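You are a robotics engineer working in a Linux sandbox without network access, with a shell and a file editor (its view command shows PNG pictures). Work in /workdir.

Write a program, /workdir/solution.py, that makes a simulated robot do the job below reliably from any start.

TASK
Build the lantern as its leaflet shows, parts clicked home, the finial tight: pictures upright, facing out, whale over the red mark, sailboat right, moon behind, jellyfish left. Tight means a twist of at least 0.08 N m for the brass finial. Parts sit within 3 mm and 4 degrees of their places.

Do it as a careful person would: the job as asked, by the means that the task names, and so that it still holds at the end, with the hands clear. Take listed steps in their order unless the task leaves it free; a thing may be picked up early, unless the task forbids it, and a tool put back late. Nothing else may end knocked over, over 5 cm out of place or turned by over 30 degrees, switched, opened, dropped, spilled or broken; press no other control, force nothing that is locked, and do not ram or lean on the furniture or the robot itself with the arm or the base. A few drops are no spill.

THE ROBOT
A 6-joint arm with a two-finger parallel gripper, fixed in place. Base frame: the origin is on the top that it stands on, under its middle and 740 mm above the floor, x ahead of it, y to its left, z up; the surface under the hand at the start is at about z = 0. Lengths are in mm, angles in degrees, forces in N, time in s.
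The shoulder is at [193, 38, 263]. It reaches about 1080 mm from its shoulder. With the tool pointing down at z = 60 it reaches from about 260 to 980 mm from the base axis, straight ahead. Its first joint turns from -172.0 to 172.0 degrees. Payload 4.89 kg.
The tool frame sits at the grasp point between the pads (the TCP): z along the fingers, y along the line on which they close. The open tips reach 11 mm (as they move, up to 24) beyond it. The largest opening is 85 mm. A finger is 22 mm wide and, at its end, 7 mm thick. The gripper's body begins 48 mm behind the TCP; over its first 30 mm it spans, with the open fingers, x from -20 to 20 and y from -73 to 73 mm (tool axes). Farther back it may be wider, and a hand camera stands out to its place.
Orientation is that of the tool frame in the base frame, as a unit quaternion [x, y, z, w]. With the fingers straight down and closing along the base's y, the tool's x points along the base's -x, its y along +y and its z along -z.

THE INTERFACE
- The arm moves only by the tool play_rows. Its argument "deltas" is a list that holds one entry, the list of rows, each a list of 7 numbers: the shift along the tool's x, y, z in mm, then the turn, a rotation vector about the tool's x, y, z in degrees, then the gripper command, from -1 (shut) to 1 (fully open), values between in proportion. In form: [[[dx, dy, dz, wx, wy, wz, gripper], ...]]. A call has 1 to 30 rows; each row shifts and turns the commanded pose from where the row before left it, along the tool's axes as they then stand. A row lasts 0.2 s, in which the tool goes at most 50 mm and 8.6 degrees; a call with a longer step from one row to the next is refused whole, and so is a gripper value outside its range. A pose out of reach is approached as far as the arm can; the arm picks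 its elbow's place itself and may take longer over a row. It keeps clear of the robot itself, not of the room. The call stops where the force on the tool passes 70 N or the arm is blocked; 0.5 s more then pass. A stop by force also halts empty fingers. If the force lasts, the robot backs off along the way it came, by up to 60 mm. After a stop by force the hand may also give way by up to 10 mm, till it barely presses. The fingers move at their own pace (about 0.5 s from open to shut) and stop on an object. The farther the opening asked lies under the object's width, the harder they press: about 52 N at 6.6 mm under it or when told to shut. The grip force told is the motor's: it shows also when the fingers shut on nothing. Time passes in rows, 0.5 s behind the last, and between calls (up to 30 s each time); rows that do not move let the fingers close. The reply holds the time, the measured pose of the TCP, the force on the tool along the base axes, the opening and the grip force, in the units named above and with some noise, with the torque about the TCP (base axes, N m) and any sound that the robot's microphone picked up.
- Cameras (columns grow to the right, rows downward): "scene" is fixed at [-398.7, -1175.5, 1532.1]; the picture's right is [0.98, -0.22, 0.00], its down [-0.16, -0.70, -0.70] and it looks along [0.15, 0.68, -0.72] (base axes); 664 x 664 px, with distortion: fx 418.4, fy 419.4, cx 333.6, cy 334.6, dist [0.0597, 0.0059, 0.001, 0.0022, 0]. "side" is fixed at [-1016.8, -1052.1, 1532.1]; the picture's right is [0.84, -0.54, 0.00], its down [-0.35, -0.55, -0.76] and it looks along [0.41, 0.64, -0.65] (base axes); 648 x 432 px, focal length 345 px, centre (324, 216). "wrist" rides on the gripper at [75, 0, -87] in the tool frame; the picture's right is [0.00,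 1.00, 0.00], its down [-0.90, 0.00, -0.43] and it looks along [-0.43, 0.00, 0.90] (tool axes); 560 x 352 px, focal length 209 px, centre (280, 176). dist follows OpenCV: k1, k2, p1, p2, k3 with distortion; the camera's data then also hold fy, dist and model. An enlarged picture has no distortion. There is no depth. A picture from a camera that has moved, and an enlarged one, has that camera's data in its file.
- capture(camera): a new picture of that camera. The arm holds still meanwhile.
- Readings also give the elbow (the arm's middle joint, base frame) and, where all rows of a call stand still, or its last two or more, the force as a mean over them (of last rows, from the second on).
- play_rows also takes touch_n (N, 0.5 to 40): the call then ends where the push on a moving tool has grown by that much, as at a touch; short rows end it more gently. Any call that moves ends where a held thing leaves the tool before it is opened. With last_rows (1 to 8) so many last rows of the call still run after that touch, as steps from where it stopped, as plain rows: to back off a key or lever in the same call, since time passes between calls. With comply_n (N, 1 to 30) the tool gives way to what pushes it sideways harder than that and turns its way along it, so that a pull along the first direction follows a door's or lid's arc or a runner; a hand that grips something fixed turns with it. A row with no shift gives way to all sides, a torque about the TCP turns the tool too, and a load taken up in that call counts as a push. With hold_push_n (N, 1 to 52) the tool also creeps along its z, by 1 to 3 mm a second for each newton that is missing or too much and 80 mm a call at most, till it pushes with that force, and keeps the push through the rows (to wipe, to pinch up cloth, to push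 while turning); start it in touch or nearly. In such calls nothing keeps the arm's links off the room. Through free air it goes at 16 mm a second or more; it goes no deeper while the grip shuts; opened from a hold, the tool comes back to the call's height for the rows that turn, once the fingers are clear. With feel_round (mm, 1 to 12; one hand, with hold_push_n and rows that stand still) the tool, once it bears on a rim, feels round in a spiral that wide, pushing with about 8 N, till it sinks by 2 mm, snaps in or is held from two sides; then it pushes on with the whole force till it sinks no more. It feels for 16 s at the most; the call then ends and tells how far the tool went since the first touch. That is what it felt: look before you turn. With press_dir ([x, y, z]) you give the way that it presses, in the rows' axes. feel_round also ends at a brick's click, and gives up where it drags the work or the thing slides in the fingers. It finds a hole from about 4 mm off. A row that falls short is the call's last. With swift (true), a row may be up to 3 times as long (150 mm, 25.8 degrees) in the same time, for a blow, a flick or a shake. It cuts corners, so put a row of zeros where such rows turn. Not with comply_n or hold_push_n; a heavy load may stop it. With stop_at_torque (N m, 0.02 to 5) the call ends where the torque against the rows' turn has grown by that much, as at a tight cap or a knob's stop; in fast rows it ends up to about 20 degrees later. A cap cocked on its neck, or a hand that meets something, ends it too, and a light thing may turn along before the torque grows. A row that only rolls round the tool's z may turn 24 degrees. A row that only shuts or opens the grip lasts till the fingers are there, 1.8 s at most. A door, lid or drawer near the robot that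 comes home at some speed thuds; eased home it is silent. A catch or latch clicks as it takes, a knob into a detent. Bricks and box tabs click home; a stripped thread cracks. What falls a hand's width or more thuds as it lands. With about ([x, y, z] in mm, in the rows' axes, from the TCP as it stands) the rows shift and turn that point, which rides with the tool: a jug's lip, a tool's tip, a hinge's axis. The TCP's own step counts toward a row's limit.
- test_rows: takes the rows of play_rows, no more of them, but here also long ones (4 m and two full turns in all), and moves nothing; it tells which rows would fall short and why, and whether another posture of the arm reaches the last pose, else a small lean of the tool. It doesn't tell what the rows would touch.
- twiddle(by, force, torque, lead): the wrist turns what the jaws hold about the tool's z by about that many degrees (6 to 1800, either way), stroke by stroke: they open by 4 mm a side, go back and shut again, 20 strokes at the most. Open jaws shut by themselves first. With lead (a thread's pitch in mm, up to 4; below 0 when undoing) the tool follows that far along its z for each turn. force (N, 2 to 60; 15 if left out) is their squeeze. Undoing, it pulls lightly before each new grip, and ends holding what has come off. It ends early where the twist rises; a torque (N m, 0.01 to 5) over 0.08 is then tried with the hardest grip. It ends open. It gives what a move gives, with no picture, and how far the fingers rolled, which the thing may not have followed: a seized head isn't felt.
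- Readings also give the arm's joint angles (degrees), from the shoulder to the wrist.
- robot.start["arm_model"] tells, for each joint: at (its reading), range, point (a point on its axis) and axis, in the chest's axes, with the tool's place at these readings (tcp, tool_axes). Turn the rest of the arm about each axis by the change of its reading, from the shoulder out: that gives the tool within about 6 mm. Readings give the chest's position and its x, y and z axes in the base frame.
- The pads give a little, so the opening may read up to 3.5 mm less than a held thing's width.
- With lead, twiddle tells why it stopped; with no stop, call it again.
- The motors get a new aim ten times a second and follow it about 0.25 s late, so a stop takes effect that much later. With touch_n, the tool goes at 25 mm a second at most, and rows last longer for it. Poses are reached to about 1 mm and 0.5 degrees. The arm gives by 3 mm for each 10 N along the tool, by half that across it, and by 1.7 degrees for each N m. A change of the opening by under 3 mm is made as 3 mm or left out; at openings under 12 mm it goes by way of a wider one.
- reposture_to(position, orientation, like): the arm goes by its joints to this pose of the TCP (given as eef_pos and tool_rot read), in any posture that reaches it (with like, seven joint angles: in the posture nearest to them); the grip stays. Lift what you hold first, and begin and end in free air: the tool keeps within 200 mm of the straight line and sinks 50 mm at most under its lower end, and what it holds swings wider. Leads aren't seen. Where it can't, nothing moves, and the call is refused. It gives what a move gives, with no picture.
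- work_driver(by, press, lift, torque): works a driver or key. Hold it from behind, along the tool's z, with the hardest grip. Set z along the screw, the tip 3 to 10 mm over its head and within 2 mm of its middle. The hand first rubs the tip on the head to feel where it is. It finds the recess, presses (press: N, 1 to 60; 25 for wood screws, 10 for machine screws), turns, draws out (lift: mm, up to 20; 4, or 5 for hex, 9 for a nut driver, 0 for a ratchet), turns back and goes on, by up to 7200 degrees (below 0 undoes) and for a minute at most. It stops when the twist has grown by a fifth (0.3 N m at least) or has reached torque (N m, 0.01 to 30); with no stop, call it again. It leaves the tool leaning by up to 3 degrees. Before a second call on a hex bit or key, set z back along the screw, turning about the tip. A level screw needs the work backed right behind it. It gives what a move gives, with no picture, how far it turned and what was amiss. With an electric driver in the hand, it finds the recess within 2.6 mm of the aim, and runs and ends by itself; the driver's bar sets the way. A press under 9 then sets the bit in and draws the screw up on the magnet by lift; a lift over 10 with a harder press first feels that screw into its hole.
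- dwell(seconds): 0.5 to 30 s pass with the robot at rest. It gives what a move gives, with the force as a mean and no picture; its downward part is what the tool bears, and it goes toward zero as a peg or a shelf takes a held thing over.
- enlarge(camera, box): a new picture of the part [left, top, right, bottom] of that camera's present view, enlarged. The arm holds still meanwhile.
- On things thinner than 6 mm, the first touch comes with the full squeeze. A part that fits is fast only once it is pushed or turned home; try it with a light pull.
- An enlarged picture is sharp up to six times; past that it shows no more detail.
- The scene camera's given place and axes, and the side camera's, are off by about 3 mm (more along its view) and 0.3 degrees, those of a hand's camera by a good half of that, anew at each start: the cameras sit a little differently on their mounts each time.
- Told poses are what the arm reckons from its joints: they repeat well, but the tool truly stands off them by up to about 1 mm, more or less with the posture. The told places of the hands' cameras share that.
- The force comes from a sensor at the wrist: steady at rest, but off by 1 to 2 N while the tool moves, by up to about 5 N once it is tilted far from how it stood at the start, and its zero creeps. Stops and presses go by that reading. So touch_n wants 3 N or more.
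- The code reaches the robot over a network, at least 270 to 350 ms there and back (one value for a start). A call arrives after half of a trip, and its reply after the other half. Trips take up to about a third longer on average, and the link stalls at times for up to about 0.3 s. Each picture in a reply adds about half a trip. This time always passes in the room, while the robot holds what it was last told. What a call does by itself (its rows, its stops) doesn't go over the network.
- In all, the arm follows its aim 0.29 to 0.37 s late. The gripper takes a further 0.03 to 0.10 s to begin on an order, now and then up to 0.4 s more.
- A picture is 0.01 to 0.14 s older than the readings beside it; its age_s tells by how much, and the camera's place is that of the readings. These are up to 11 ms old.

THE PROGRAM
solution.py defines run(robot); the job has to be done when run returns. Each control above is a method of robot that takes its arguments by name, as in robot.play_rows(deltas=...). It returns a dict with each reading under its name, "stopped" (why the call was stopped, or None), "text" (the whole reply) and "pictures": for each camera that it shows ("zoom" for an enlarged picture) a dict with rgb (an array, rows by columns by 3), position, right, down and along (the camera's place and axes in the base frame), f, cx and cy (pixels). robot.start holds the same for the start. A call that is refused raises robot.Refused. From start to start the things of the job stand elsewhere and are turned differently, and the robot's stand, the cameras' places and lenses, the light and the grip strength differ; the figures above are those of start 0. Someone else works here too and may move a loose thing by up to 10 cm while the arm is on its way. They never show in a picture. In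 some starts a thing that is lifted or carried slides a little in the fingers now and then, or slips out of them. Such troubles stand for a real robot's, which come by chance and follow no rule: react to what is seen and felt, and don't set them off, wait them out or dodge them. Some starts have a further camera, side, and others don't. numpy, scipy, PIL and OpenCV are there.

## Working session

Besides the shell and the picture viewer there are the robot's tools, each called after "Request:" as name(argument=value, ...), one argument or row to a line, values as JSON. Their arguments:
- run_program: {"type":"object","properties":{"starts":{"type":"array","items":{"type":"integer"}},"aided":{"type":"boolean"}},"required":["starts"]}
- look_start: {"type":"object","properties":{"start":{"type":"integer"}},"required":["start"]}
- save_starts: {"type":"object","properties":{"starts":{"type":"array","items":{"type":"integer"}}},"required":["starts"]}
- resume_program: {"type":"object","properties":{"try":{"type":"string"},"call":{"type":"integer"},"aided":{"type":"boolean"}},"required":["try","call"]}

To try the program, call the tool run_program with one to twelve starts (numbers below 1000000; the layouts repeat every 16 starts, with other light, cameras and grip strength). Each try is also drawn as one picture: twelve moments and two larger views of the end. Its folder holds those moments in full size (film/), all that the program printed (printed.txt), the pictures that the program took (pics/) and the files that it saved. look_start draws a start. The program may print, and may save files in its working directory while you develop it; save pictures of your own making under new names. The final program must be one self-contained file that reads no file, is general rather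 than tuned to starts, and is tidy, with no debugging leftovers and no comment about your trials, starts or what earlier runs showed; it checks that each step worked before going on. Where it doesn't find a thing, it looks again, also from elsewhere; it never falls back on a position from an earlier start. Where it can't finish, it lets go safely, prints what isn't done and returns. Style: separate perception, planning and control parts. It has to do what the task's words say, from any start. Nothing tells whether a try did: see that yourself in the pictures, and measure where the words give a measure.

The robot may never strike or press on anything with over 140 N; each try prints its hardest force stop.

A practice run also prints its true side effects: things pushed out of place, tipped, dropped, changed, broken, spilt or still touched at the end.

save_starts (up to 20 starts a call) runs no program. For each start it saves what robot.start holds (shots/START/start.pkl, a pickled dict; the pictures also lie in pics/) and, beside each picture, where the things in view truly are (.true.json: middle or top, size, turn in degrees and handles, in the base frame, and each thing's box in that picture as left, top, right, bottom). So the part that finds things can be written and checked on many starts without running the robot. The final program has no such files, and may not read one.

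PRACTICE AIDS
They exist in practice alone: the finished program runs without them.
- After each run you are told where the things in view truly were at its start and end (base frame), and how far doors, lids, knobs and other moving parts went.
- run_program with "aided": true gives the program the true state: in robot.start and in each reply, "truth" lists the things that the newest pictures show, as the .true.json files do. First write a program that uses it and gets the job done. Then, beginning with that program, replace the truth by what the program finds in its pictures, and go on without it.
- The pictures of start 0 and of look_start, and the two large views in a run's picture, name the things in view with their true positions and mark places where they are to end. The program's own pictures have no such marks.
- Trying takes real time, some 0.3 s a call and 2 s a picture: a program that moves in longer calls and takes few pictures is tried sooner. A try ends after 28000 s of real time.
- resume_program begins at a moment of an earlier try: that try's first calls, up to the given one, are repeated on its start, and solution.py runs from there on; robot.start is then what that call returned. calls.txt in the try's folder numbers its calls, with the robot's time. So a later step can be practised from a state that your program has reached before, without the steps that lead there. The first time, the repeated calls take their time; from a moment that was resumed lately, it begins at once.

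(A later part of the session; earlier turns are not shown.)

View /tmp/w.png

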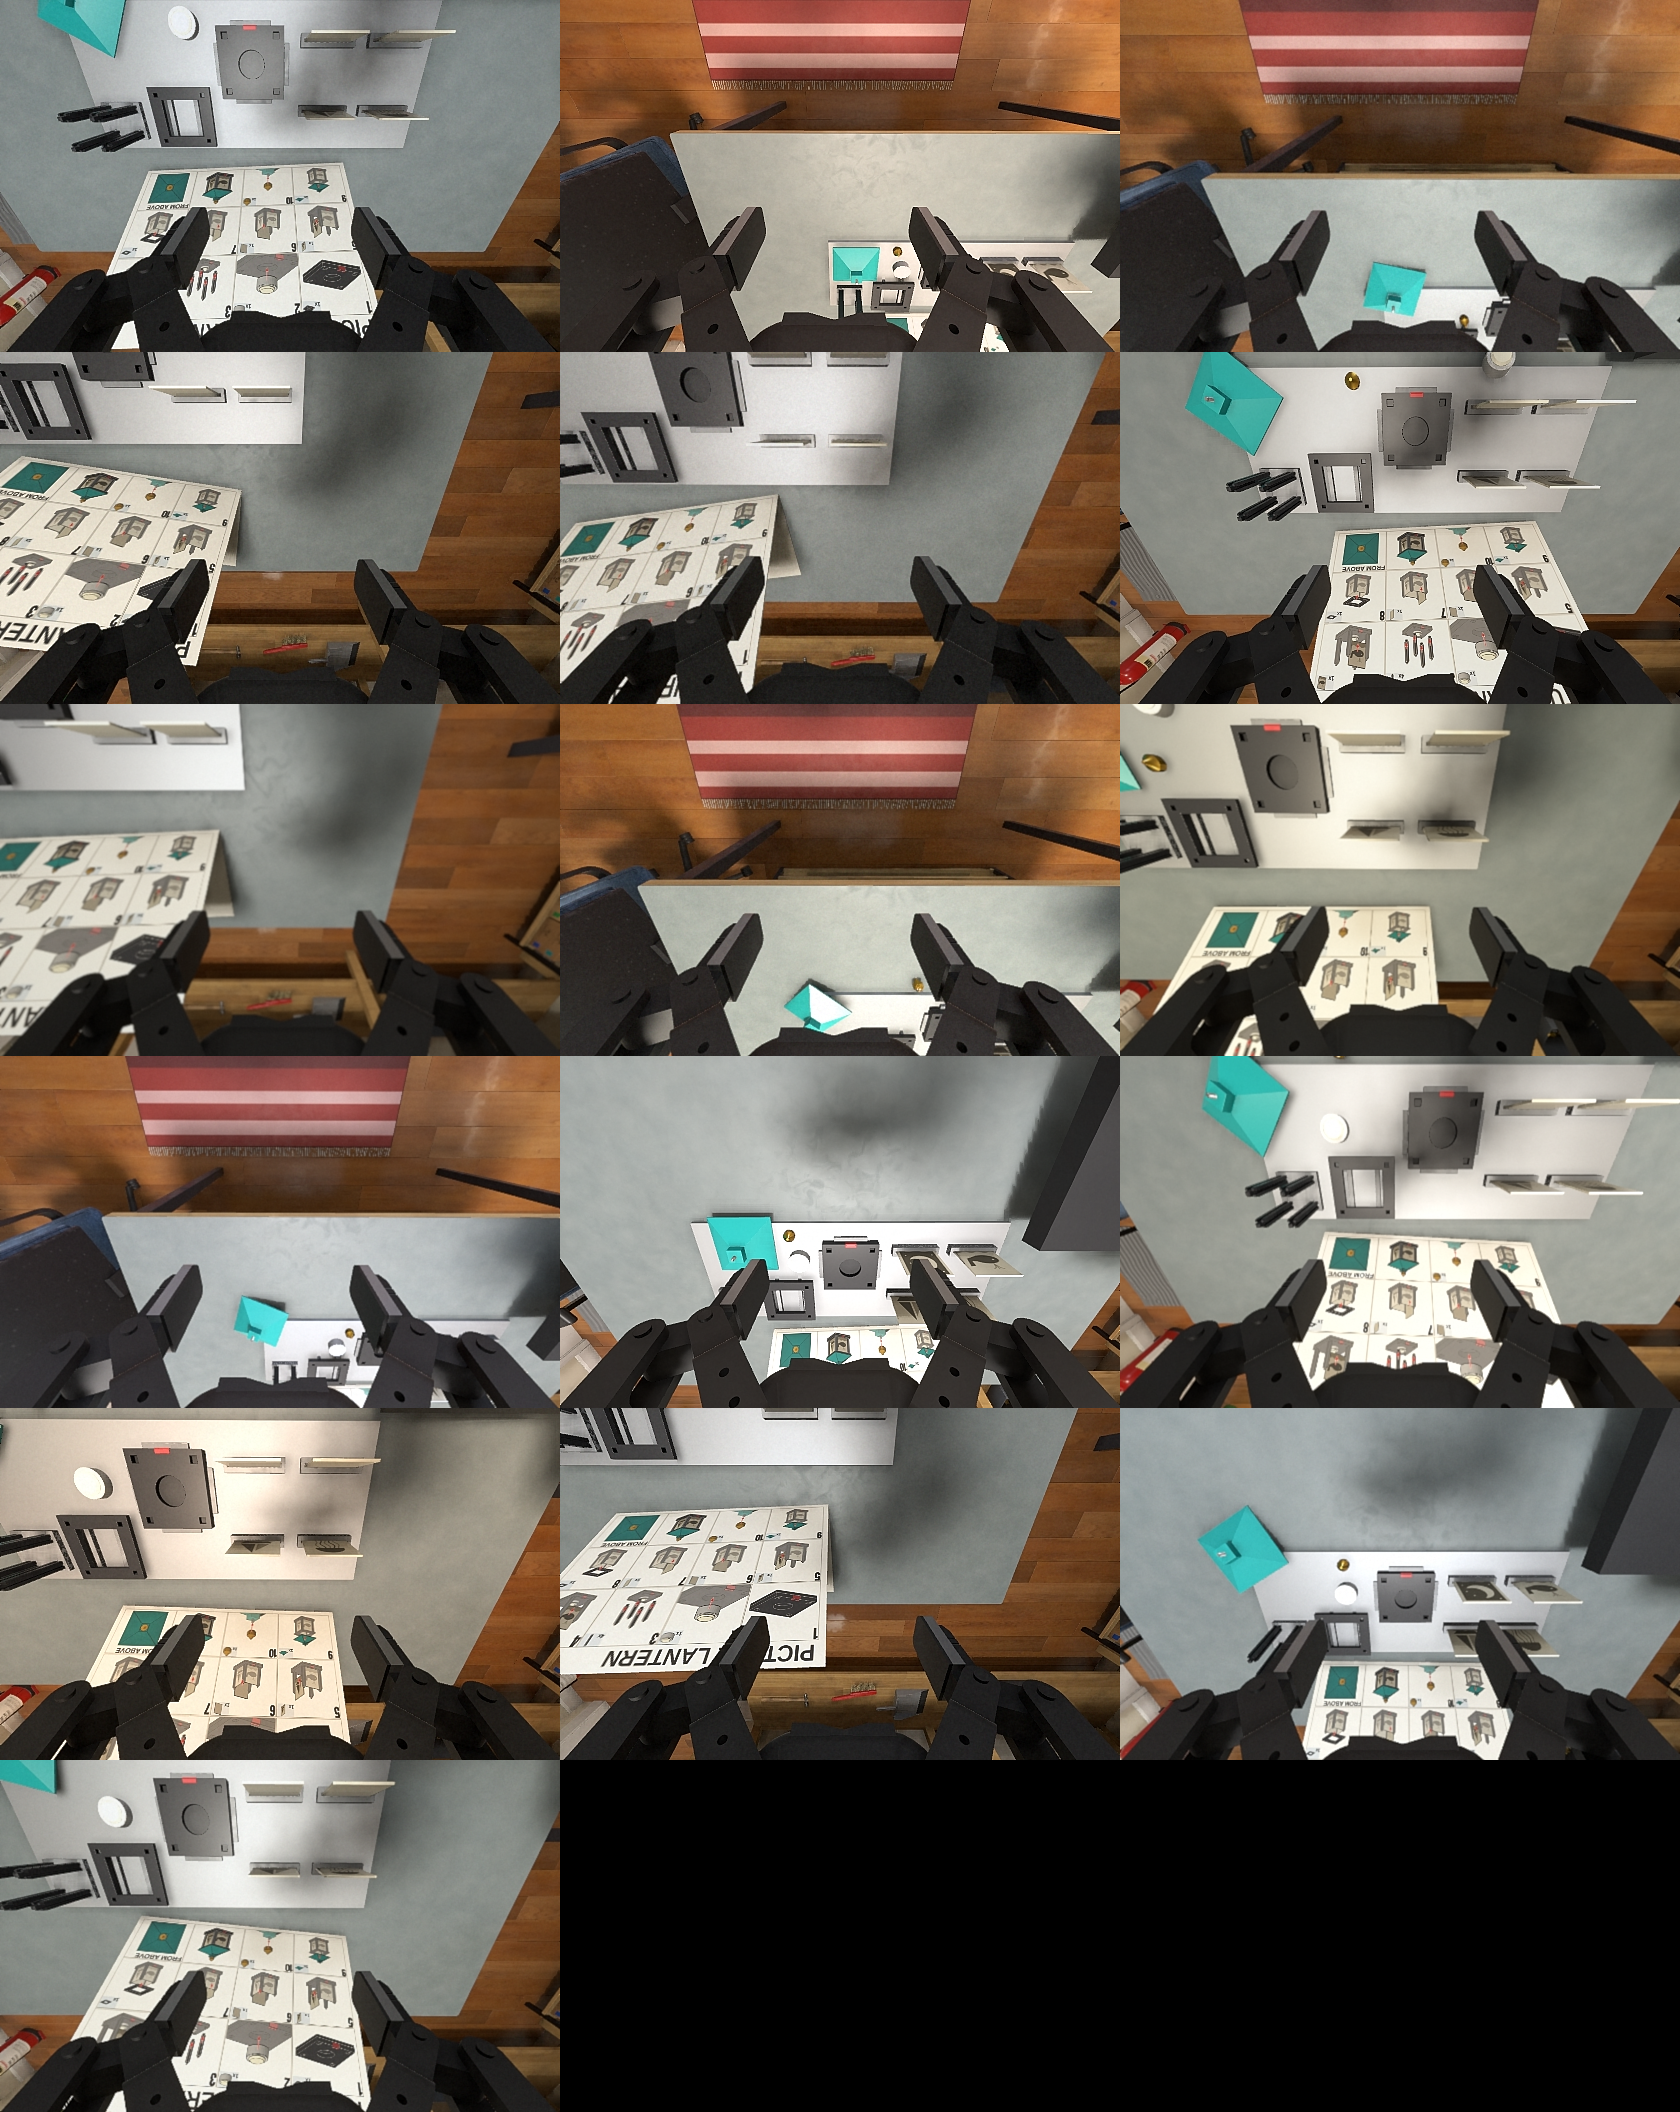

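```bash
mkdir -p /workdir/dev; cd /workdir; cat > dev/lib0.py <<'EOF'
import numpy as np, cv2, pickle
from scipy.spatial.transform import Rotation as Rot

def down(yaw=0.0, pitch=0.0):
    """yaw 0: tool x along -x. pitch>0 leans the fingers toward the tool's -x."""
    R = Rot.from_euler('z', yaw, degrees=True).as_matrix() @ np.diag([-1., 1, -1])
    return R @ Rot.from_euler('y', -pitch, degrees=True).as_matrix()

class Arm:
    def __init__(s, robot):
        s.r = robot; s.last = robot.start
        s.p = np.array(s.last['eef_pos'], float); s.R = Rot.from_quat(s.last['tool_rot']).as_matrix()
        s.g = 1.0; s.n = 0
    def meas(s):
        return np.array(s.last['eef_pos'], float), Rot.from_quat(s.last['tool_rot']).as_matrix()
    def rows(s, p, R, step=40, turn=8, g=None):
        g = s.g if g is None else g
        rv = Rot.from_matrix(s.R.T @ R).as_rotvec(degrees=True)
        n = max(1, int(np.ceil(max(np.linalg.norm(p - s.p) / step, np.linalg.norm(rv) / turn))))
        out = []; Rc = s.R.copy(); d = (p - s.p) / n
        for i in range(n):
            out.append([*(Rc.T @ d), *(rv / n), g]); Rc = Rc @ Rot.from_rotvec(rv / n, degrees=True).as_matrix()
        return [[float(v) for v in r] for r in out]
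    def go(s, p, R=None, step=40, g=None, **kw):
        p = np.array(p, float); R = s.R if R is None else R
        rows = s.rows(p, R, step, g=g)
        if g is not None: s.g = g
        for i in range(0, len(rows), 30):
            s.last = s.r.play_rows(deltas=[rows[i:i + 30]], **kw)
            if s.last['stopped']: break
        if s.last['stopped']:
            s.p, s.R = s.meas()
        else:
            s.p, s.R = p, R
        return s.last
    def keep(s, name, pic):
        with open(name + '.pkl', 'wb') as f: pickle.dump(dict(pic, eef=s.last['eef_pos'], rot=s.last['tool_rot']), f)
        cv2.imwrite(name + '.png', np.ascontiguousarray(pic['rgb'][..., ::-1]))
    def shot(s, name, cam='wrist'):
        r = s.r.capture(camera=cam); s.keep(name, r['pictures'][cam]); return r['pictures'][cam]
    def zoom(s, name, box, cam='wrist'):
        r = s.r.enlarge(camera=cam, box=[int(v) for v in box]); s.keep(name, r['pictures']['zoom']); return r['pictures']['zoom']

def proj(pic, P):
    d = np.atleast_2d(P) - np.array(pic['position'])
    z = d @ np.array(pic['along'])
    return np.c_[pic['cx'] + pic['f'] * (d @ np.array(pic['right'])) / z, pic['cy'] + pic['f'] * (d @ np.array(pic['down'])) / z]
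EOF
cat dev/lib0.py > solution.py; cat >> solution.py <<'EOF'

def run(robot):
    a = Arm(robot)
    r = a.go([300, -500, 330], down(0, 0)); print(r['text']); print(r.keys())
    # look at the leaflet with the camera above the hand
    r = a.go([300, -500, 330], down(90, 0)); print(r['text'])
    r = a.go([300, -500, 330], down(100, 0)); print(r['text'])
    r = a.go([300, -514, 330], down(0, 0)); print(r['text'])
    r = a.go([400, -514, 330], down(0, 50)); print(r['text'])
    p = a.shot('leaf'); print({k: v for k, v in p.items() if k != 'rgb'})
    p = a.zoom('leaf_a', [100, 0, 460, 230]); print({k: (v if k != 'rgb' else v.shape) for k, v in p.items()})
    r = a.go([420, -514, 330], down(0, 25)); print(r['text'])
    a.shot('leaf2')
    for i, b in enumerate([[140, 0, 280, 100], [280, 0, 420, 100], [140, 90, 280, 190], [280, 90, 420, 190]]):
        p = a.zoom(f'leaf2_{i}', b); print({k: (v if k != 'rgb' else v.shape) for k, v in p.items()})
    r = a.go([150, -700, 400], down(0, 0)); print(r['text'])
    p = a.zoom('scene_leaf', [470, 360, 620, 520], 'scene'); print({k: (v if k != 'rgb' else v.shape) for k, v in p.items()})
    p = a.zoom('side_leaf', [460, 215, 570, 310], 'side'); print({k: (v if k != 'rgb' else v.shape) for k, v in p.items()})
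EOF
```

```text
(no output)
```

Request:
run_program(
  starts=[0],
  aided=true,
)

```text
start 0: the program ran to its end; ended at 21 s after 16 calls; force stops 0; side effects: none; picture: runs/002_start0/film.png
truly, at the start (base frame, mm): whale panel middle [200.0, -255.0, 53.0], turned -90.0 degrees; sailboat panel middle [310.0, -365.0, 53.0], turned -90.0 degrees; moon panel middle [200.0, -365.0, 53.0], turned -90.0 degrees; jellyfish panel middle [310.0, -255.0, 53.0], turned -90.0 degrees; lantern top frame middle [323.0, -620.0, 24.0], turned -90.0 degrees; led puck middle [178.0, -594.0, 21.0], turned -34.0 degrees; grooved post middle [307.0, -712.0, 63.0], turned -90.0 degrees; grooved post middle [307.0, -758.0, 63.0], turned -90.0 degrees; grooved post middle [353.0, -712.0, 63.0], turned -90.0 degrees; grooved post middle [353.0, -758.0, 63.0], turned -90.0 degrees; lantern roof middle [147.0, -742.0, 40.0], turned -119.0 degrees; brass finial middle [82.0, -512.0, 12.0], turned 79.0 degrees; lantern leaflet middle [524.0, -514.0, 133.0], turned -87.0 degrees; lantern base middle [235.0, -490.0, 18.0], turned -90.0 degrees; slotted jig plate middle [265.0, -490.0, 12.0], turned -90.0 degrees
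truly, at the end (base frame, mm): whale panel middle [200.0, -255.0, 53.0], turned -90.0 degrees; sailboat panel middle [310.0, -365.0, 53.0], turned -90.0 degrees; moon panel middle [200.0, -365.0, 53.0], turned -90.0 degrees; jellyfish panel middle [310.0, -255.0, 53.0], turned -90.0 degrees; lantern top frame middle [323.0, -620.0, 24.0], turned -90.0 degrees; led puck middle [178.0, -594.0, 21.0], turned -34.0 degrees; grooved post middle [307.0, -712.0, 63.0], turned -90.0 degrees; grooved post middle [307.0, -758.0, 63.0], turned -90.0 degrees; grooved post middle [353.0, -712.0, 63.0], turned -90.0 degrees; grooved post middle [353.0, -758.0, 63.0], turned -90.0 degrees; lantern roof middle [147.0, -742.0, 40.0], turned -119.0 degrees; brass finial middle [82.0, -512.0, 12.0], turned 79.0 degrees; lantern base middle [235.0, -490.0, 18.0], turned -90.0 degrees
), 'along': array([ 0.9654, -0.0512, -0.2555]), 'f': 319.3, 'cx': 280.0, 'cy': 269.4, 'age_s': 0.035, 'rgb': (352, 560, 3)}
clock: 14.7
eef_pos: [420.0, -519.6, 329.9]
tool_rot: [0.024, 0.976, -0.007, 0.216]
ft_force: [0.2, 0.2, -0.5]
torque: [0.01, 0.01, 0.02]
opening: 85.1
gripper_force: 0.0
joint angles: [-76.8, 12.8, 0.0, 98.3, 118.6, 66.1, -72.4]
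elbow: [88.2, -90.1, 677.0]
joints allow a turn about the tool's z of: [240.0, -100.0]
chest position: [-0.1, 0.0, 263.1]
chest axes: [[1.0, 0.0, 0.0], [0.0, 1.0, 0.0], [0.0, 0.0, 1.0]]
{'position': array([ 315.7, -513.6,  378.1]), 'right': array([ 0.0506,  0.9987, -0.0055]), 'down': array([ 0.635 , -0.028 ,  0.7721]), 'along': array([ 0.7709, -0.0425, -0.6355]), 'f': 734.4, 'cx': 526.4, 'cy': 619.5, 'age_s': 0.03, 'rgb': (352, 560, 3)}
{'position': array([ 315.7, -513.6,  378.1]), 'right': array([ 0.0506,  0.9988, -0.0055]), 'down': array([ 0.6349, -0.028 ,  0.7721]), 'along': array([ 0.7709, -0.0425, -0.6354]), 'f': 734.4, 'cx': 33.6, 'cy': 619.5, 'age_s': 0.025, 'rgb': (352, 560, 3)}
{'position': array([ 315.7, -513.6,  378.1]), 'right': array([ 0.0506,  0.9987, -0.0054]), 'down': array([ 0.6349, -0.028 ,  0.7721]), 'along': array([ 0.7709, -0.0425, -0.6354]), 'f': 734.4, 'cx': 526.4, 'cy': 302.7, 'age_s': 0.033, 'rgb': (352, 560, 3)}
{'position': array([ 315.7, -513.6,  378.1]), 'right': array([ 0.0506,  0.9987, -0.0054]), 'down': array([ 0.6349, -0.028 ,  0.7721]), 'along': array([ 0.7709, -0.0425, -0.6354]), 'f': 734.4, 'cx': 33.6, 'cy': 302.7, 'age_s': 0.018, 'rgb': (352, 560, 3)}
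clock: 20.0
eef_pos: [140.2, -692.0, 401.1]
tool_rot: [0.024, 1.0, 0.0, -0.001]
ft_force: [-0.1, 0.3, -0.1]
torque: [-0.04, 0.0, 0.0]
opening: 85.1
gripper_force: 0.1
joint angles: [-94.4, 26.8, 0.0, 63.0, 89.8, 90.1, -91.6]
elbow: [52.0, -192.0, 641.9]
joints allow a turn about the tool's z of: [260.0, -80.0]
chest position: [-0.1, 0.0, 263.1]
chest axes: [[1.0, -0.0001, 0.0], [0.0001, 1.0, 0.0], [0.0, 0.0, 1.0]]
{'position': array([ -398.7, -1175.5,  1532.1]), 'right': array([ 0.9753, -0.2209,  0.    ]), 'down': array([-0.1581, -0.6983, -0.6981]), 'along': array([ 0.1542,  0.6808, -0.716 ]), 'f': 1771.8, 'cx': -538.2, 'cy': -103.6, 'age_s': 0.031, 'rgb': (664, 664, 3)}
{'position': array([-1016.8, -1052.1,  1532.1]), 'right': array([ 0.8417, -0.5399,  0.    ]), 'down': array([-0.3527, -0.5498, -0.7571]), 'along': array([ 0.4088,  0.6373, -0.6532]), 'f': 1570.9, 'cx': -544.5, 'cy': 4.5, 'age_s': 0.022, 'rgb': (432, 648, 3)}
```

```bash
cd /workdir/runs/002_start0; ls -R . | head -80; cat calls.txt; head -80 printed.txt
```

```text
.:
calls.txt
film
film.png
leaf.pkl
leaf.png
leaf2.pkl
leaf2.png
leaf2_0.pkl
leaf2_0.png
leaf2_1.pkl
leaf2_1.png
leaf2_2.pkl
leaf2_2.png
leaf2_3.pkl
leaf2_3.png
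leaf_a.pkl
leaf_a.png
pics
printed.txt
scene_leaf.pkl
scene_leaf.png
side_leaf.pkl
side_leaf.png
solution.py

./film:
00_0s.png
01_0s.png
02_6s.png
03_6s.png
04_6s.png
05_12s.png
06_12s.png
07_17s.png
08_17s.png
09_17s.png
10_21s.png
11_21s.png

./pics:
000_scene.json
000_scene.png
000_side.json
000_side.png
000_wrist.json
000_wrist.png
008_wrist.json
008_wrist.png
009_zoom.json
009_zoom.png
011_wrist.json
011_wrist.png
012_zoom.json
012_zoom.png
013_zoom.json
013_zoom.png
014_zoom.json
014_zoom.png
015_zoom.json
015_zoom.png
018_zoom.json
018_zoom.png
019_zoom.json
019_zoom.png
1 1.2 s play_rows
2 4.6 s play_rows
3 5.9 s play_rows
4 9.5 s play_rows
5 11.8 s play_rows
6 12.2 s capture
7 12.7 s enlarge
8 14.7 s play_rows
9 15.0 s capture
10 15.5 s enlarge
11 16.0 s enlarge
12 16.5 s enlarge
13 17.1 s enlarge
14 20.0 s play_rows
15 20.3 s enlarge
16 20.9 s enlarge
clock: 1.2
eef_pos: [299.4, -500.2, 330.1]
tool_rot: [0.0, 1.0, 0.001, 0.001]
ft_force: [0.1, 0.6, 0.2]
torque: [-0.08, 0.03, 0.0]
opening: 85.1
gripper_force: 0.1
joint angles: [-78.4, 8.5, 0.0, 97.9, 106.3, 89.9, -78.5]
elbow: [79.2, -60.1, 683.0]
joints allow a turn about the tool's z of: [250.0, -90.0]
chest position: [-0.1, 0.0, 263.1]
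chest axes: [[1.0, 0.0, 0.0], [0.0, 1.0, 0.0], [0.0, 0.0, 1.0]]
dict_keys(['stopped', 'text', 'clock', 'eef_pos', 'tool_rot', 'ft_force', 'torque', 'opening', 'gripper_force', 'joint angles', 'elbow', "joints allow a turn about the tool's z of", 'chest position', 'chest axes', 'truth', 'pictures'])
clock: 4.6
eef_pos: [299.4, -500.1, 329.9]
tool_rot: [0.708, -0.706, -0.001, 0.001]
ft_force: [-0.1, 0.6, 0.2]
torque: [-0.08, 0.0, 0.0]
opening: 85.1
gripper_force: 0.2
joint angles: [-78.4, 8.4, 0.0, 98.0, 106.4, 90.1, -168.4]
elbow: [79.2, -60.1, 683.0]
joints allow a turn about the tool's z of: [340.0, 0.0]
chest position: [-0.1, 0.0, 263.1]
chest axes: [[1.0, 0.0, 0.0], [0.0, 1.0, 0.0], [0.0, 0.0, 1.0]]
clock: 5.9
eef_pos: [300.5, -499.3, 329.8]
tool_rot: [0.75, -0.662, 0.0, 0.001]
ft_force: [0.6, 0.6, 0.4]
torque: [-0.08, 0.1, 0.0]
opening: 85.1
gripper_force: 0.0
joint angles: [-78.2, 8.4, 0.0, 98.1, 106.5, 90.1, -175.4]
elbow: [80.1, -59.0, 682.9]
out of reach, approached as far as the arm can: row 2 (row 2: joint 6 at its end (1 is at the shoulder); short by 1.0 mm and 3.0 degrees)
joints allow a turn about the tool's z of: [350.0, 0.0]
chest position: [-0.1, 0.0, 263.1]
chest axes: [[1.0, 0.0, 0.0], [0.0, 1.0, 0.0], [0.0, 0.0, 1.0]]
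clock: 9.5
eef_pos: [300.0, -513.6, 329.9]
tool_rot: [0.024, 1.0, 0.001, 0.001]
ft_force: [0.0, 0.5, 0.1]
torque: [-0.08, 0.0, 0.0]
opening: 85.1
gripper_force: 0.0
joint angles: [-78.7, 10.1, 0.0, 96.1, 106.1, 89.9, -76.0]
elbow: [81.0, -71.9, 681.3]
joints allow a turn about the tool's z of: [250.0, -100.0]
chest position: [-0.1, 0.0, 263.1]
chest axes: [[1.0, 0.0, 0.0], [0.0, 1.0, 0.0], [0.0, 0.0, 1.0]]
clock: 11.8
eef_pos: [399.4, -518.6, 330.1]
tool_rot: [0.024, 0.907, -0.011, 0.419]
ft_force: [0.0, 0.7, -1.0]
torque: [0.0, -0.06, -0.03]
opening: 85.1
gripper_force: 0.0
joint angles: [-87.6, 11.0, 0.0, 110.4, 127.6, 40.7, -81.8]
elbow: [70.0, -80.8, 680.0]
joints allow a turn about the tool's z of: [250.0, -90.0]
chest position: [-0.1, 0.0, 263.1]
chest axes: [[1.0, 0.0, 0.0], [0.0, 1.0, 0.0], [0.0, 0.0, 1.0]]
{'position': array([ 285.2, -511.9,  329.8]), 'right': array([ 5.290e-02,  9.987e-01, -3.000e-04]), 'down': array([ 0.255 , -0.0131,  0.9669]), 'along': array([ 0.9655, -0.0512, -0.2554]), 'f': 208.6, 'cx': 280.0, 'cy': 176.0, 'age_s': 0.03}
{'position': array([ 285.3, -511.9,  329.9]), 'right': array([ 5.280e-02,  9.987e-01, -4.000e-04]), 'down': array([ 0.2551, -0.013 ,  0.9668]), 'along': array([ 0.9654, -0.0512, -0.2555]), 'f': 319.3, 'cx': 280.0, 'cy': 269.4, 'age_s': 0.035, 'rgb': (352, 560, 3)}
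clock: 14.7
eef_pos: [420.0, -519.6, 329.9]
tool_rot: [0.024, 0.976, -0.007, 0.216]
ft_force: [0.2, 0.2, -0.5]
torque: [0.01, 0.01, 0.02]
opening: 85.1
gripper_force: 0.0
joint angles: [-76.8, 12.8, 0.0, 98.3, 118.6, 66.1, -72.4]
elbow: [88.2, -90.1, 677.0]
joints allow a turn about the tool's z of: [240.0, -100.0]
chest position: [-0.1, 0.0, 263.1]
chest axes: [[1.0, 0.0, 0.0], [0.0, 1.0, 0.0], [0.0, 0.0, 1.0]]
{'position': array([ 315.7, -513.6,  378.1]), 'right': array([ 0.0506,  0.9987, -0.0055]), 'down': array([ 0.635 , -0.028 ,  0.7721]), 'along': array([ 0.7709, -0.0425, -0.6355]), 'f': 734.4, 'cx': 526.4, 'cy': 619.5, 'age_s': 0.03, 'rgb': (352, 560, 3)}
{'position': array([ 315.7, -513.6,  378.1]), 'right': array([ 0.0506,  0.9988, -0.0055]), 'down': array([ 0.6349, -0.028 ,  0.7721]), 'along': array([ 0.7709, -0.0425, -0.6354]), 'f': 734.4, 'cx': 33.6, 'cy': 619.5, 'age_s': 0.025, 'rgb': (352, 560, 3)}
{'position': array([ 315.7, -513.6,  378.1]), 'right': array([ 0.0506,  0.9987, -0.0054]), 'down': array([ 0.6349, -0.028 ,  0.7721]), 'along': array([ 0.7709, -0.0425, -0.6354]), 'f': 734.4, 'cx': 526.4, 'cy': 302.7, 'age_s': 0.033, 'rgb': (352, 560, 3)}
{'position': array([ 315.7, -513.6,  378.1]), 'right': array([ 0.0506,  0.9987, -0.0054]), 'down': array([ 0.6349, -0.028 ,  0.7721]), 'along': array([ 0.7709, -0.0425, -0.6354]), 'f': 734.4, 'cx': 33.6, 'cy': 302.7, 'age_s': 0.018, 'rgb': (352, 560, 3)}
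```

View /workdir/runs/002_start0/film.png

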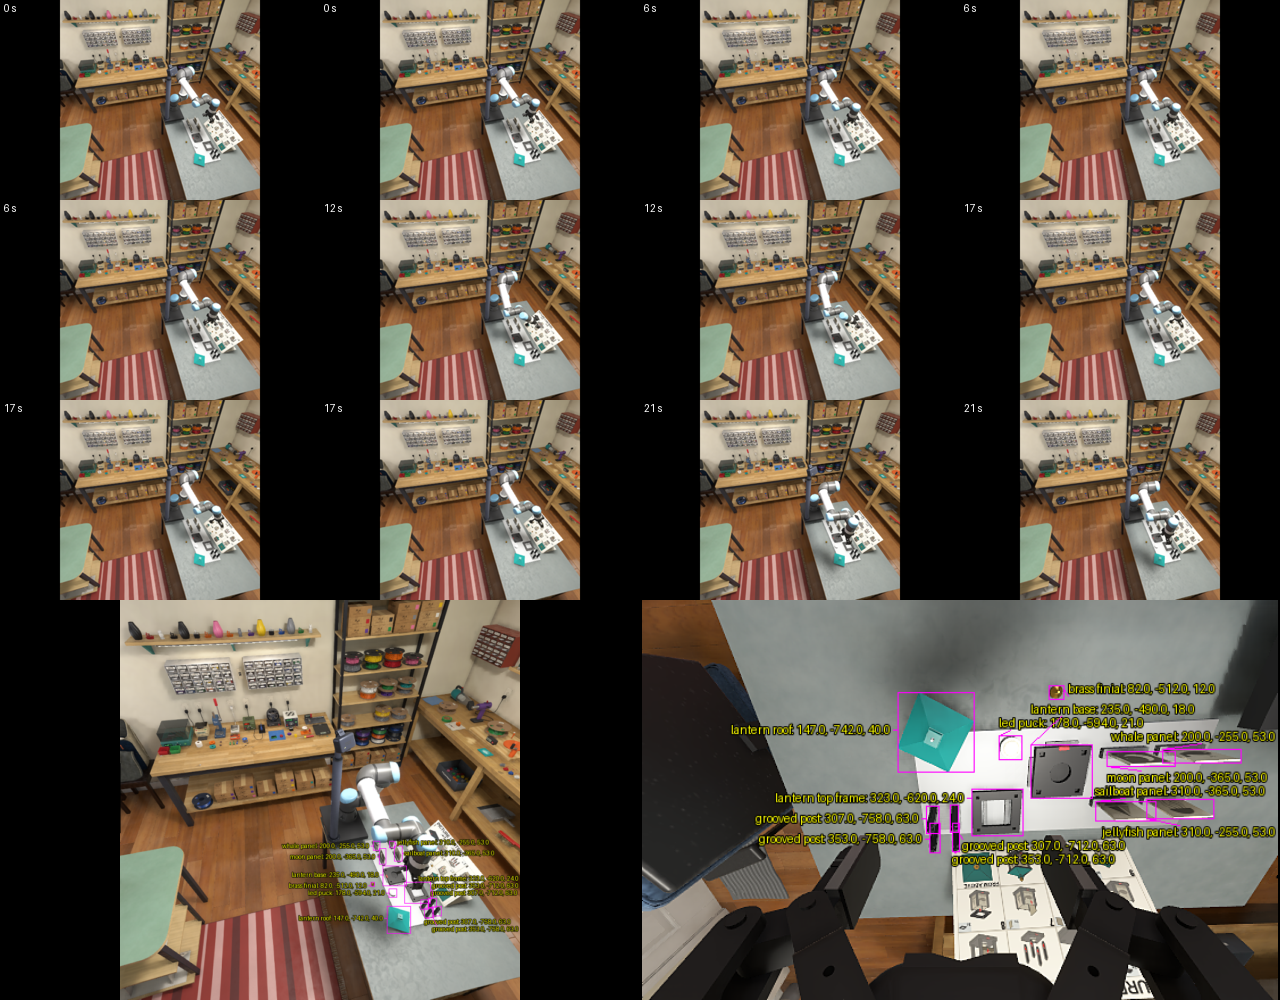

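```bash
cd /workdir; cat > dev/mont.py <<'EOF'
import sys,cv2,numpy as np
out,cols=sys.argv[1],int(sys.argv[2]); sc=float(sys.argv[3]); fs=sys.argv[4:]
ims=[cv2.imread(f) for f in fs]
ims=[cv2.resize(i,None,fx=sc,fy=sc,interpolation=cv2.INTER_CUBIC if sc>=1 else cv2.INTER_AREA) for i in ims]
h=max(i.shape[0] for i in ims); w=max(i.shape[1] for i in ims)
rows=(len(ims)+cols-1)//cols
M=np.zeros((rows*h,cols*w,3),np.uint8)
for k,(i,f) in enumerate(zip(ims,fs)):
    i=i.copy(); t=f.split('/')[-1][:-4]
    if len({g.split('/')[-2] for g in fs if '/' in g})>1: t=f.split('/')[-2]+' '+t
    cv2.putText(i,t,(4,14),0,0.45,(0,0,0),3); cv2.putText(i,t,(4,14),0,0.45,(0,255,255),1)
    M[k//cols*h:k//cols*h+i.shape[0],k%cols*w:k%cols*w+i.shape[1]]=i
cv2.imwrite(out,M)
EOF
cd runs/002_start0; python3 ../../dev/mont.py /tmp/m.png 2 1.3 leaf.png leaf2.png leaf2_0.png leaf2_1.png leaf2_2.png leaf2_3.png
```

```text
(no output)
```

View /tmp/m.png

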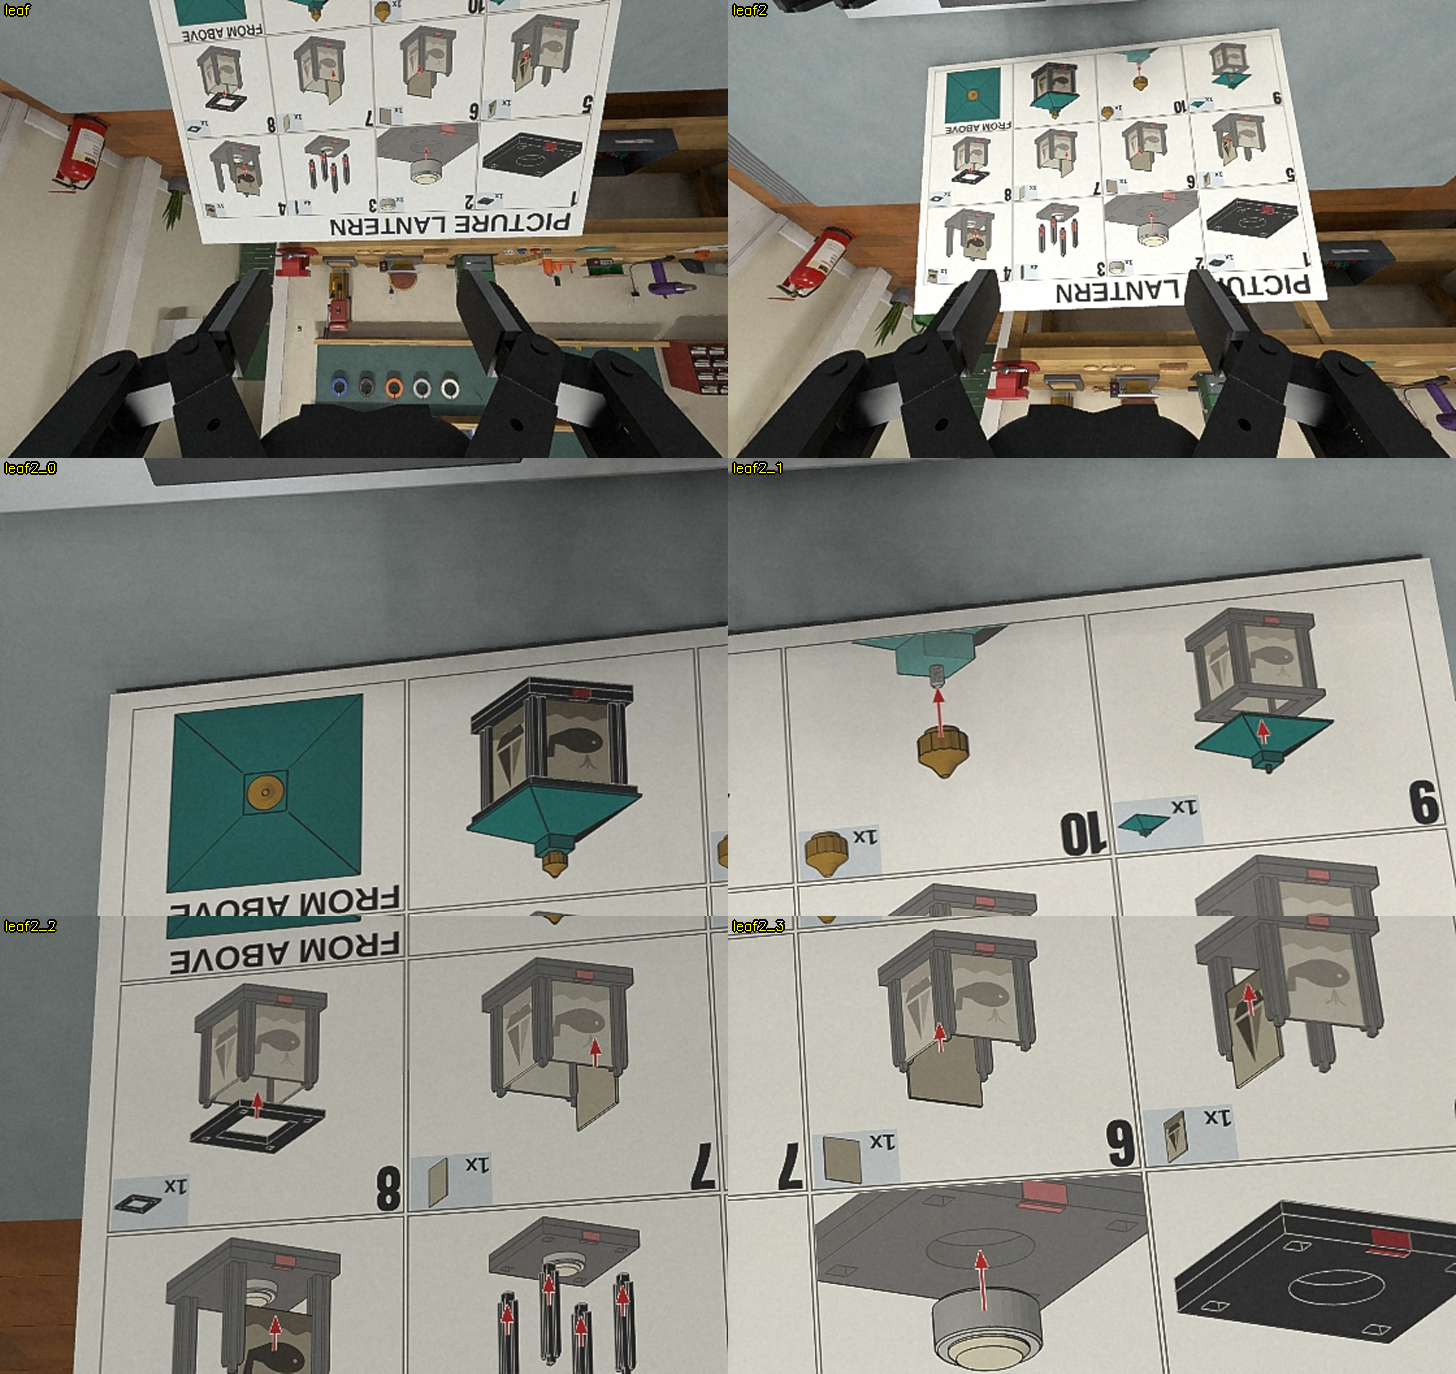

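View /workdir/runs/002_start0/scene_leaf.png

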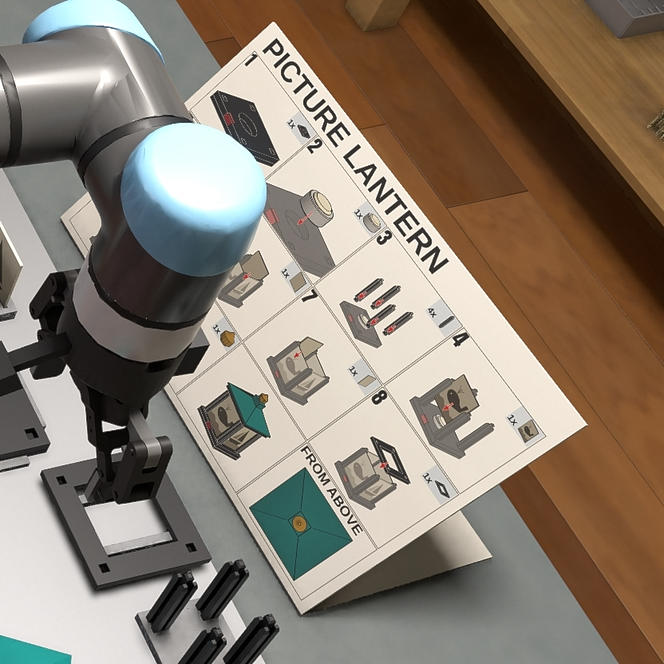

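```bash
cd /workdir; cat >> dev/lib0.py <<'EOF'

CAM = np.array([75., 0, -87])
def look(a, name, target, yaw, dist, pitch=0.0, size=150, ang=15.0):
    """camera at dist from the target, which lies ang degrees off the tool axis."""
    R = down(yaw, pitch); target = np.array(target, float)
    d = R @ np.array([-np.sin(np.radians(ang)), 0, np.cos(np.radians(ang))])
    p = target - dist * d - R @ CAM
    z = max(230, p[2], a.p[2])
    if np.linalg.norm(p[:2] - a.p[:2]) > 5 or np.abs(R - a.R).max() > 0.01:
        a.go([a.p[0], a.p[1], z]); a.go([p[0], p[1], z], R)
    r = a.go(p, R)
    if r['stopped'] or 'short' in r['text']: print(name, r['text'])
    pic = a.shot(name + '_w')
    u, v = proj(pic, target)[0]
    h = max(59, size * pic['f'] / dist) / 2; w = h * 560 / 352
    return a.zoom(name, [max(0, u - w), max(0, v - h), min(560, u + w), min(352, v + h)])
EOF
cat dev/lib0.py > solution.py; cat >> solution.py <<'EOF'

def run(robot):
    a = Arm(robot)
    a.go([200, -500, 330], down(0, 0))
    look(a, 'base0', [235, -490, 27], 0, 190, size=140)
    look(a, 'base0t', [235, -490, 20], 0, 230, pitch=35, size=130)
    look(a, 'puck0', [178, -594, 25], 0, 190, size=50)
    look(a, 'puck0t', [178, -594, 21], 0, 200, pitch=45, size=50)
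    look(a, 'fin0', [82, -512, 12], 0, 150, size=30)
    look(a, 'fin0t', [82, -512, 12], 0, 160, pitch=40, size=30)
    look(a, 'roof0', [147, -742, 40], 0, 220, size=160)
    look(a, 'roof0t', [147, -742, 40], 0, 220, pitch=45, size=100)
    look(a, 'roof0top', [147, -742, 60], 0, 170, pitch=45, size=40)
    look(a, 'frame0', [323, -620, 28], 0, 220, size=140)
    look(a, 'frame0t', [323, -620, 24], 0, 230, pitch=35, size=120)
    look(a, 'post0', [330, -735, 116], 0, 160, size=80, ang=5)
    look(a, 'post0t', [330, -735, 63], 0, 260, pitch=35, size=130)
    look(a, 'post0top', [307, -712, 110], 0, 160, pitch=35, size=30)
    look(a, 'post0bot', [307, -735, 24], 0, 260, pitch=35, size=60)
    look(a, 'pan0', [200, -365, 53], 0, 250, pitch=30, size=120)
    look(a, 'pan1', [310, -365, 53], 0, 260, pitch=20, size=120)
    look(a, 'pan2', [200, -365, 97], 0, 160, size=70, ang=0)
    look(a, 'base1', [235, -490, 27], -90, 220, size=140)
    look(a, 'frame1', [323, -620, 28], -90, 240, size=140)
    look(a, 'base2', [235, -490, 27], -180, 220, size=140)
EOF
```

```text
(no output)
```

Request:
run_program(
  starts=[0],
)

```text
start 0: the program ran to its end; ended at 128 s after 106 calls; force stops 0; side effects: none; picture: runs/003_start0/film.png
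truly, at the start (base frame, mm): whale panel middle [200.0, -255.0, 53.0], turned -90.0 degrees; sailboat panel middle [310.0, -365.0, 53.0], turned -90.0 degrees; moon panel middle [200.0, -365.0, 53.0], turned -90.0 degrees; jellyfish panel middle [310.0, -255.0, 53.0], turned -90.0 degrees; lantern top frame middle [323.0, -620.0, 24.0], turned -90.0 degrees; led puck middle [178.0, -594.0, 21.0], turned -34.0 degrees; grooved post middle [307.0, -712.0, 63.0], turned -90.0 degrees; grooved post middle [307.0, -758.0, 63.0], turned -90.0 degrees; grooved post middle [353.0, -712.0, 63.0], turned -90.0 degrees; grooved post middle [353.0, -758.0, 63.0], turned -90.0 degrees; lantern roof middle [147.0, -742.0, 40.0], turned -119.0 degrees; brass finial middle [82.0, -512.0, 12.0], turned 79.0 degrees; lantern leaflet middle [524.0, -514.0, 133.0], turned -87.0 degrees; lantern base middle [235.0, -490.0, 18.0], turned -90.0 degrees; slotted jig plate middle [265.0, -490.0, 12.0], turned -90.0 degrees
truly, at the end (base frame, mm): whale panel middle [200.0, -255.0, 53.0], turned -90.0 degrees; sailboat panel middle [310.0, -365.0, 53.0], turned -90.0 degrees; moon panel middle [200.0, -365.0, 53.0], turned -90.0 degrees; jellyfish panel middle [310.0, -255.0, 53.0], turned -90.0 degrees; lantern top frame middle [323.0, -620.0, 24.0], turned -90.0 degrees; led puck middle [178.0, -594.0, 21.0], turned -34.0 degrees; grooved post middle [307.0, -712.0, 63.0], turned -90.0 degrees; grooved post middle [307.0, -758.0, 63.0], turned -90.0 degrees; grooved post middle [353.0, -712.0, 63.0], turned -90.0 degrees; grooved post middle [353.0, -758.0, 63.0], turned -90.0 degrees; lantern roof middle [147.0, -742.0, 40.0], turned -119.0 degrees; brass finial middle [82.0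, -512.0, 12.0], turned 79.0 degrees; lantern base middle [235.0, -490.0, 18.0], turned -90.0 degrees; slotted jig plate middle [265.0, -490.0, 12.0], turned -90.0 degrees; lantern leaflet middle [524.0, -514.0, 133.0], turned -87.0 degrees
puck0t clock: 24.4
eef_pos: [138.3, -594.2, 224.3]
tool_rot: [-0.002, 0.955, -0.001, 0.296]
ft_force: [0.6, 0.1, -0.2]
torque: [0.02, 0.08, 0.04]
opening: 85.1
gripper_force: 0.1
joint angles: [-108.6, 21.4, 0.0, 101.6, 110.7, 57.6, -112.4]
elbow: [17.0, -149.0, 659.0]
out of reach, approached as far as the arm can: row 1 (row 1: the arm would meet the robot's body; short by 33.0 mm and 0.0 degrees)
joints allow a turn about the tool's z of: [280.0, -60.0]
chest position: [-0.1, 0.0, 263.1]
chest axes: [[1.0, 0.0, 0.0], [0.0, 1.0, 0.0], [0.0, 0.0, 1.0]]
fin0t clock: 37.7
eef_pos: [92.0, -511.5, 274.3]
tool_rot: [-0.001, 0.968, 0.0, 0.252]
ft_force: [0.3, 0.4, 0.0]
torque: [0.01, 0.06, 0.0]
opening: 85.1
gripper_force: 0.1
joint angles: [-114.5, 7.3, 0.0, 109.4, 103.6, 63.6, -117.8]
elbow: [44.1, -51.9, 685.1]
out of reach, approached as far as the arm can: row 3 (row 3: the arm would meet the robot's body; short by 32.0 mm and 0.0 degrees)
joints allow a turn about the tool's z of: [290.0, -50.0]
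chest position: [-0.1, 0.0, 263.1]
chest axes: [[1.0, 0.0, 0.0], [0.0, 1.0, 0.0], [0.0, 0.0, 1.0]]
```

```bash
cd /workdir/runs/003_start0; python3 ../../dev/mont.py /tmp/m.png 3 1.1 base0.png base0t.png base1.png puck0.png puck0t.png fin0.png fin0t.png roof0.png roof0t.png roof0top.png frame0.png frame0t.png;  python3 ../../dev/mont.py /tmp/m2.png 3 1.1 post0.png post0t.png post0top.png post0bot.png pan0.png pan1.png pan2.png frame1.png base2.png
```

```text
(no output)
```

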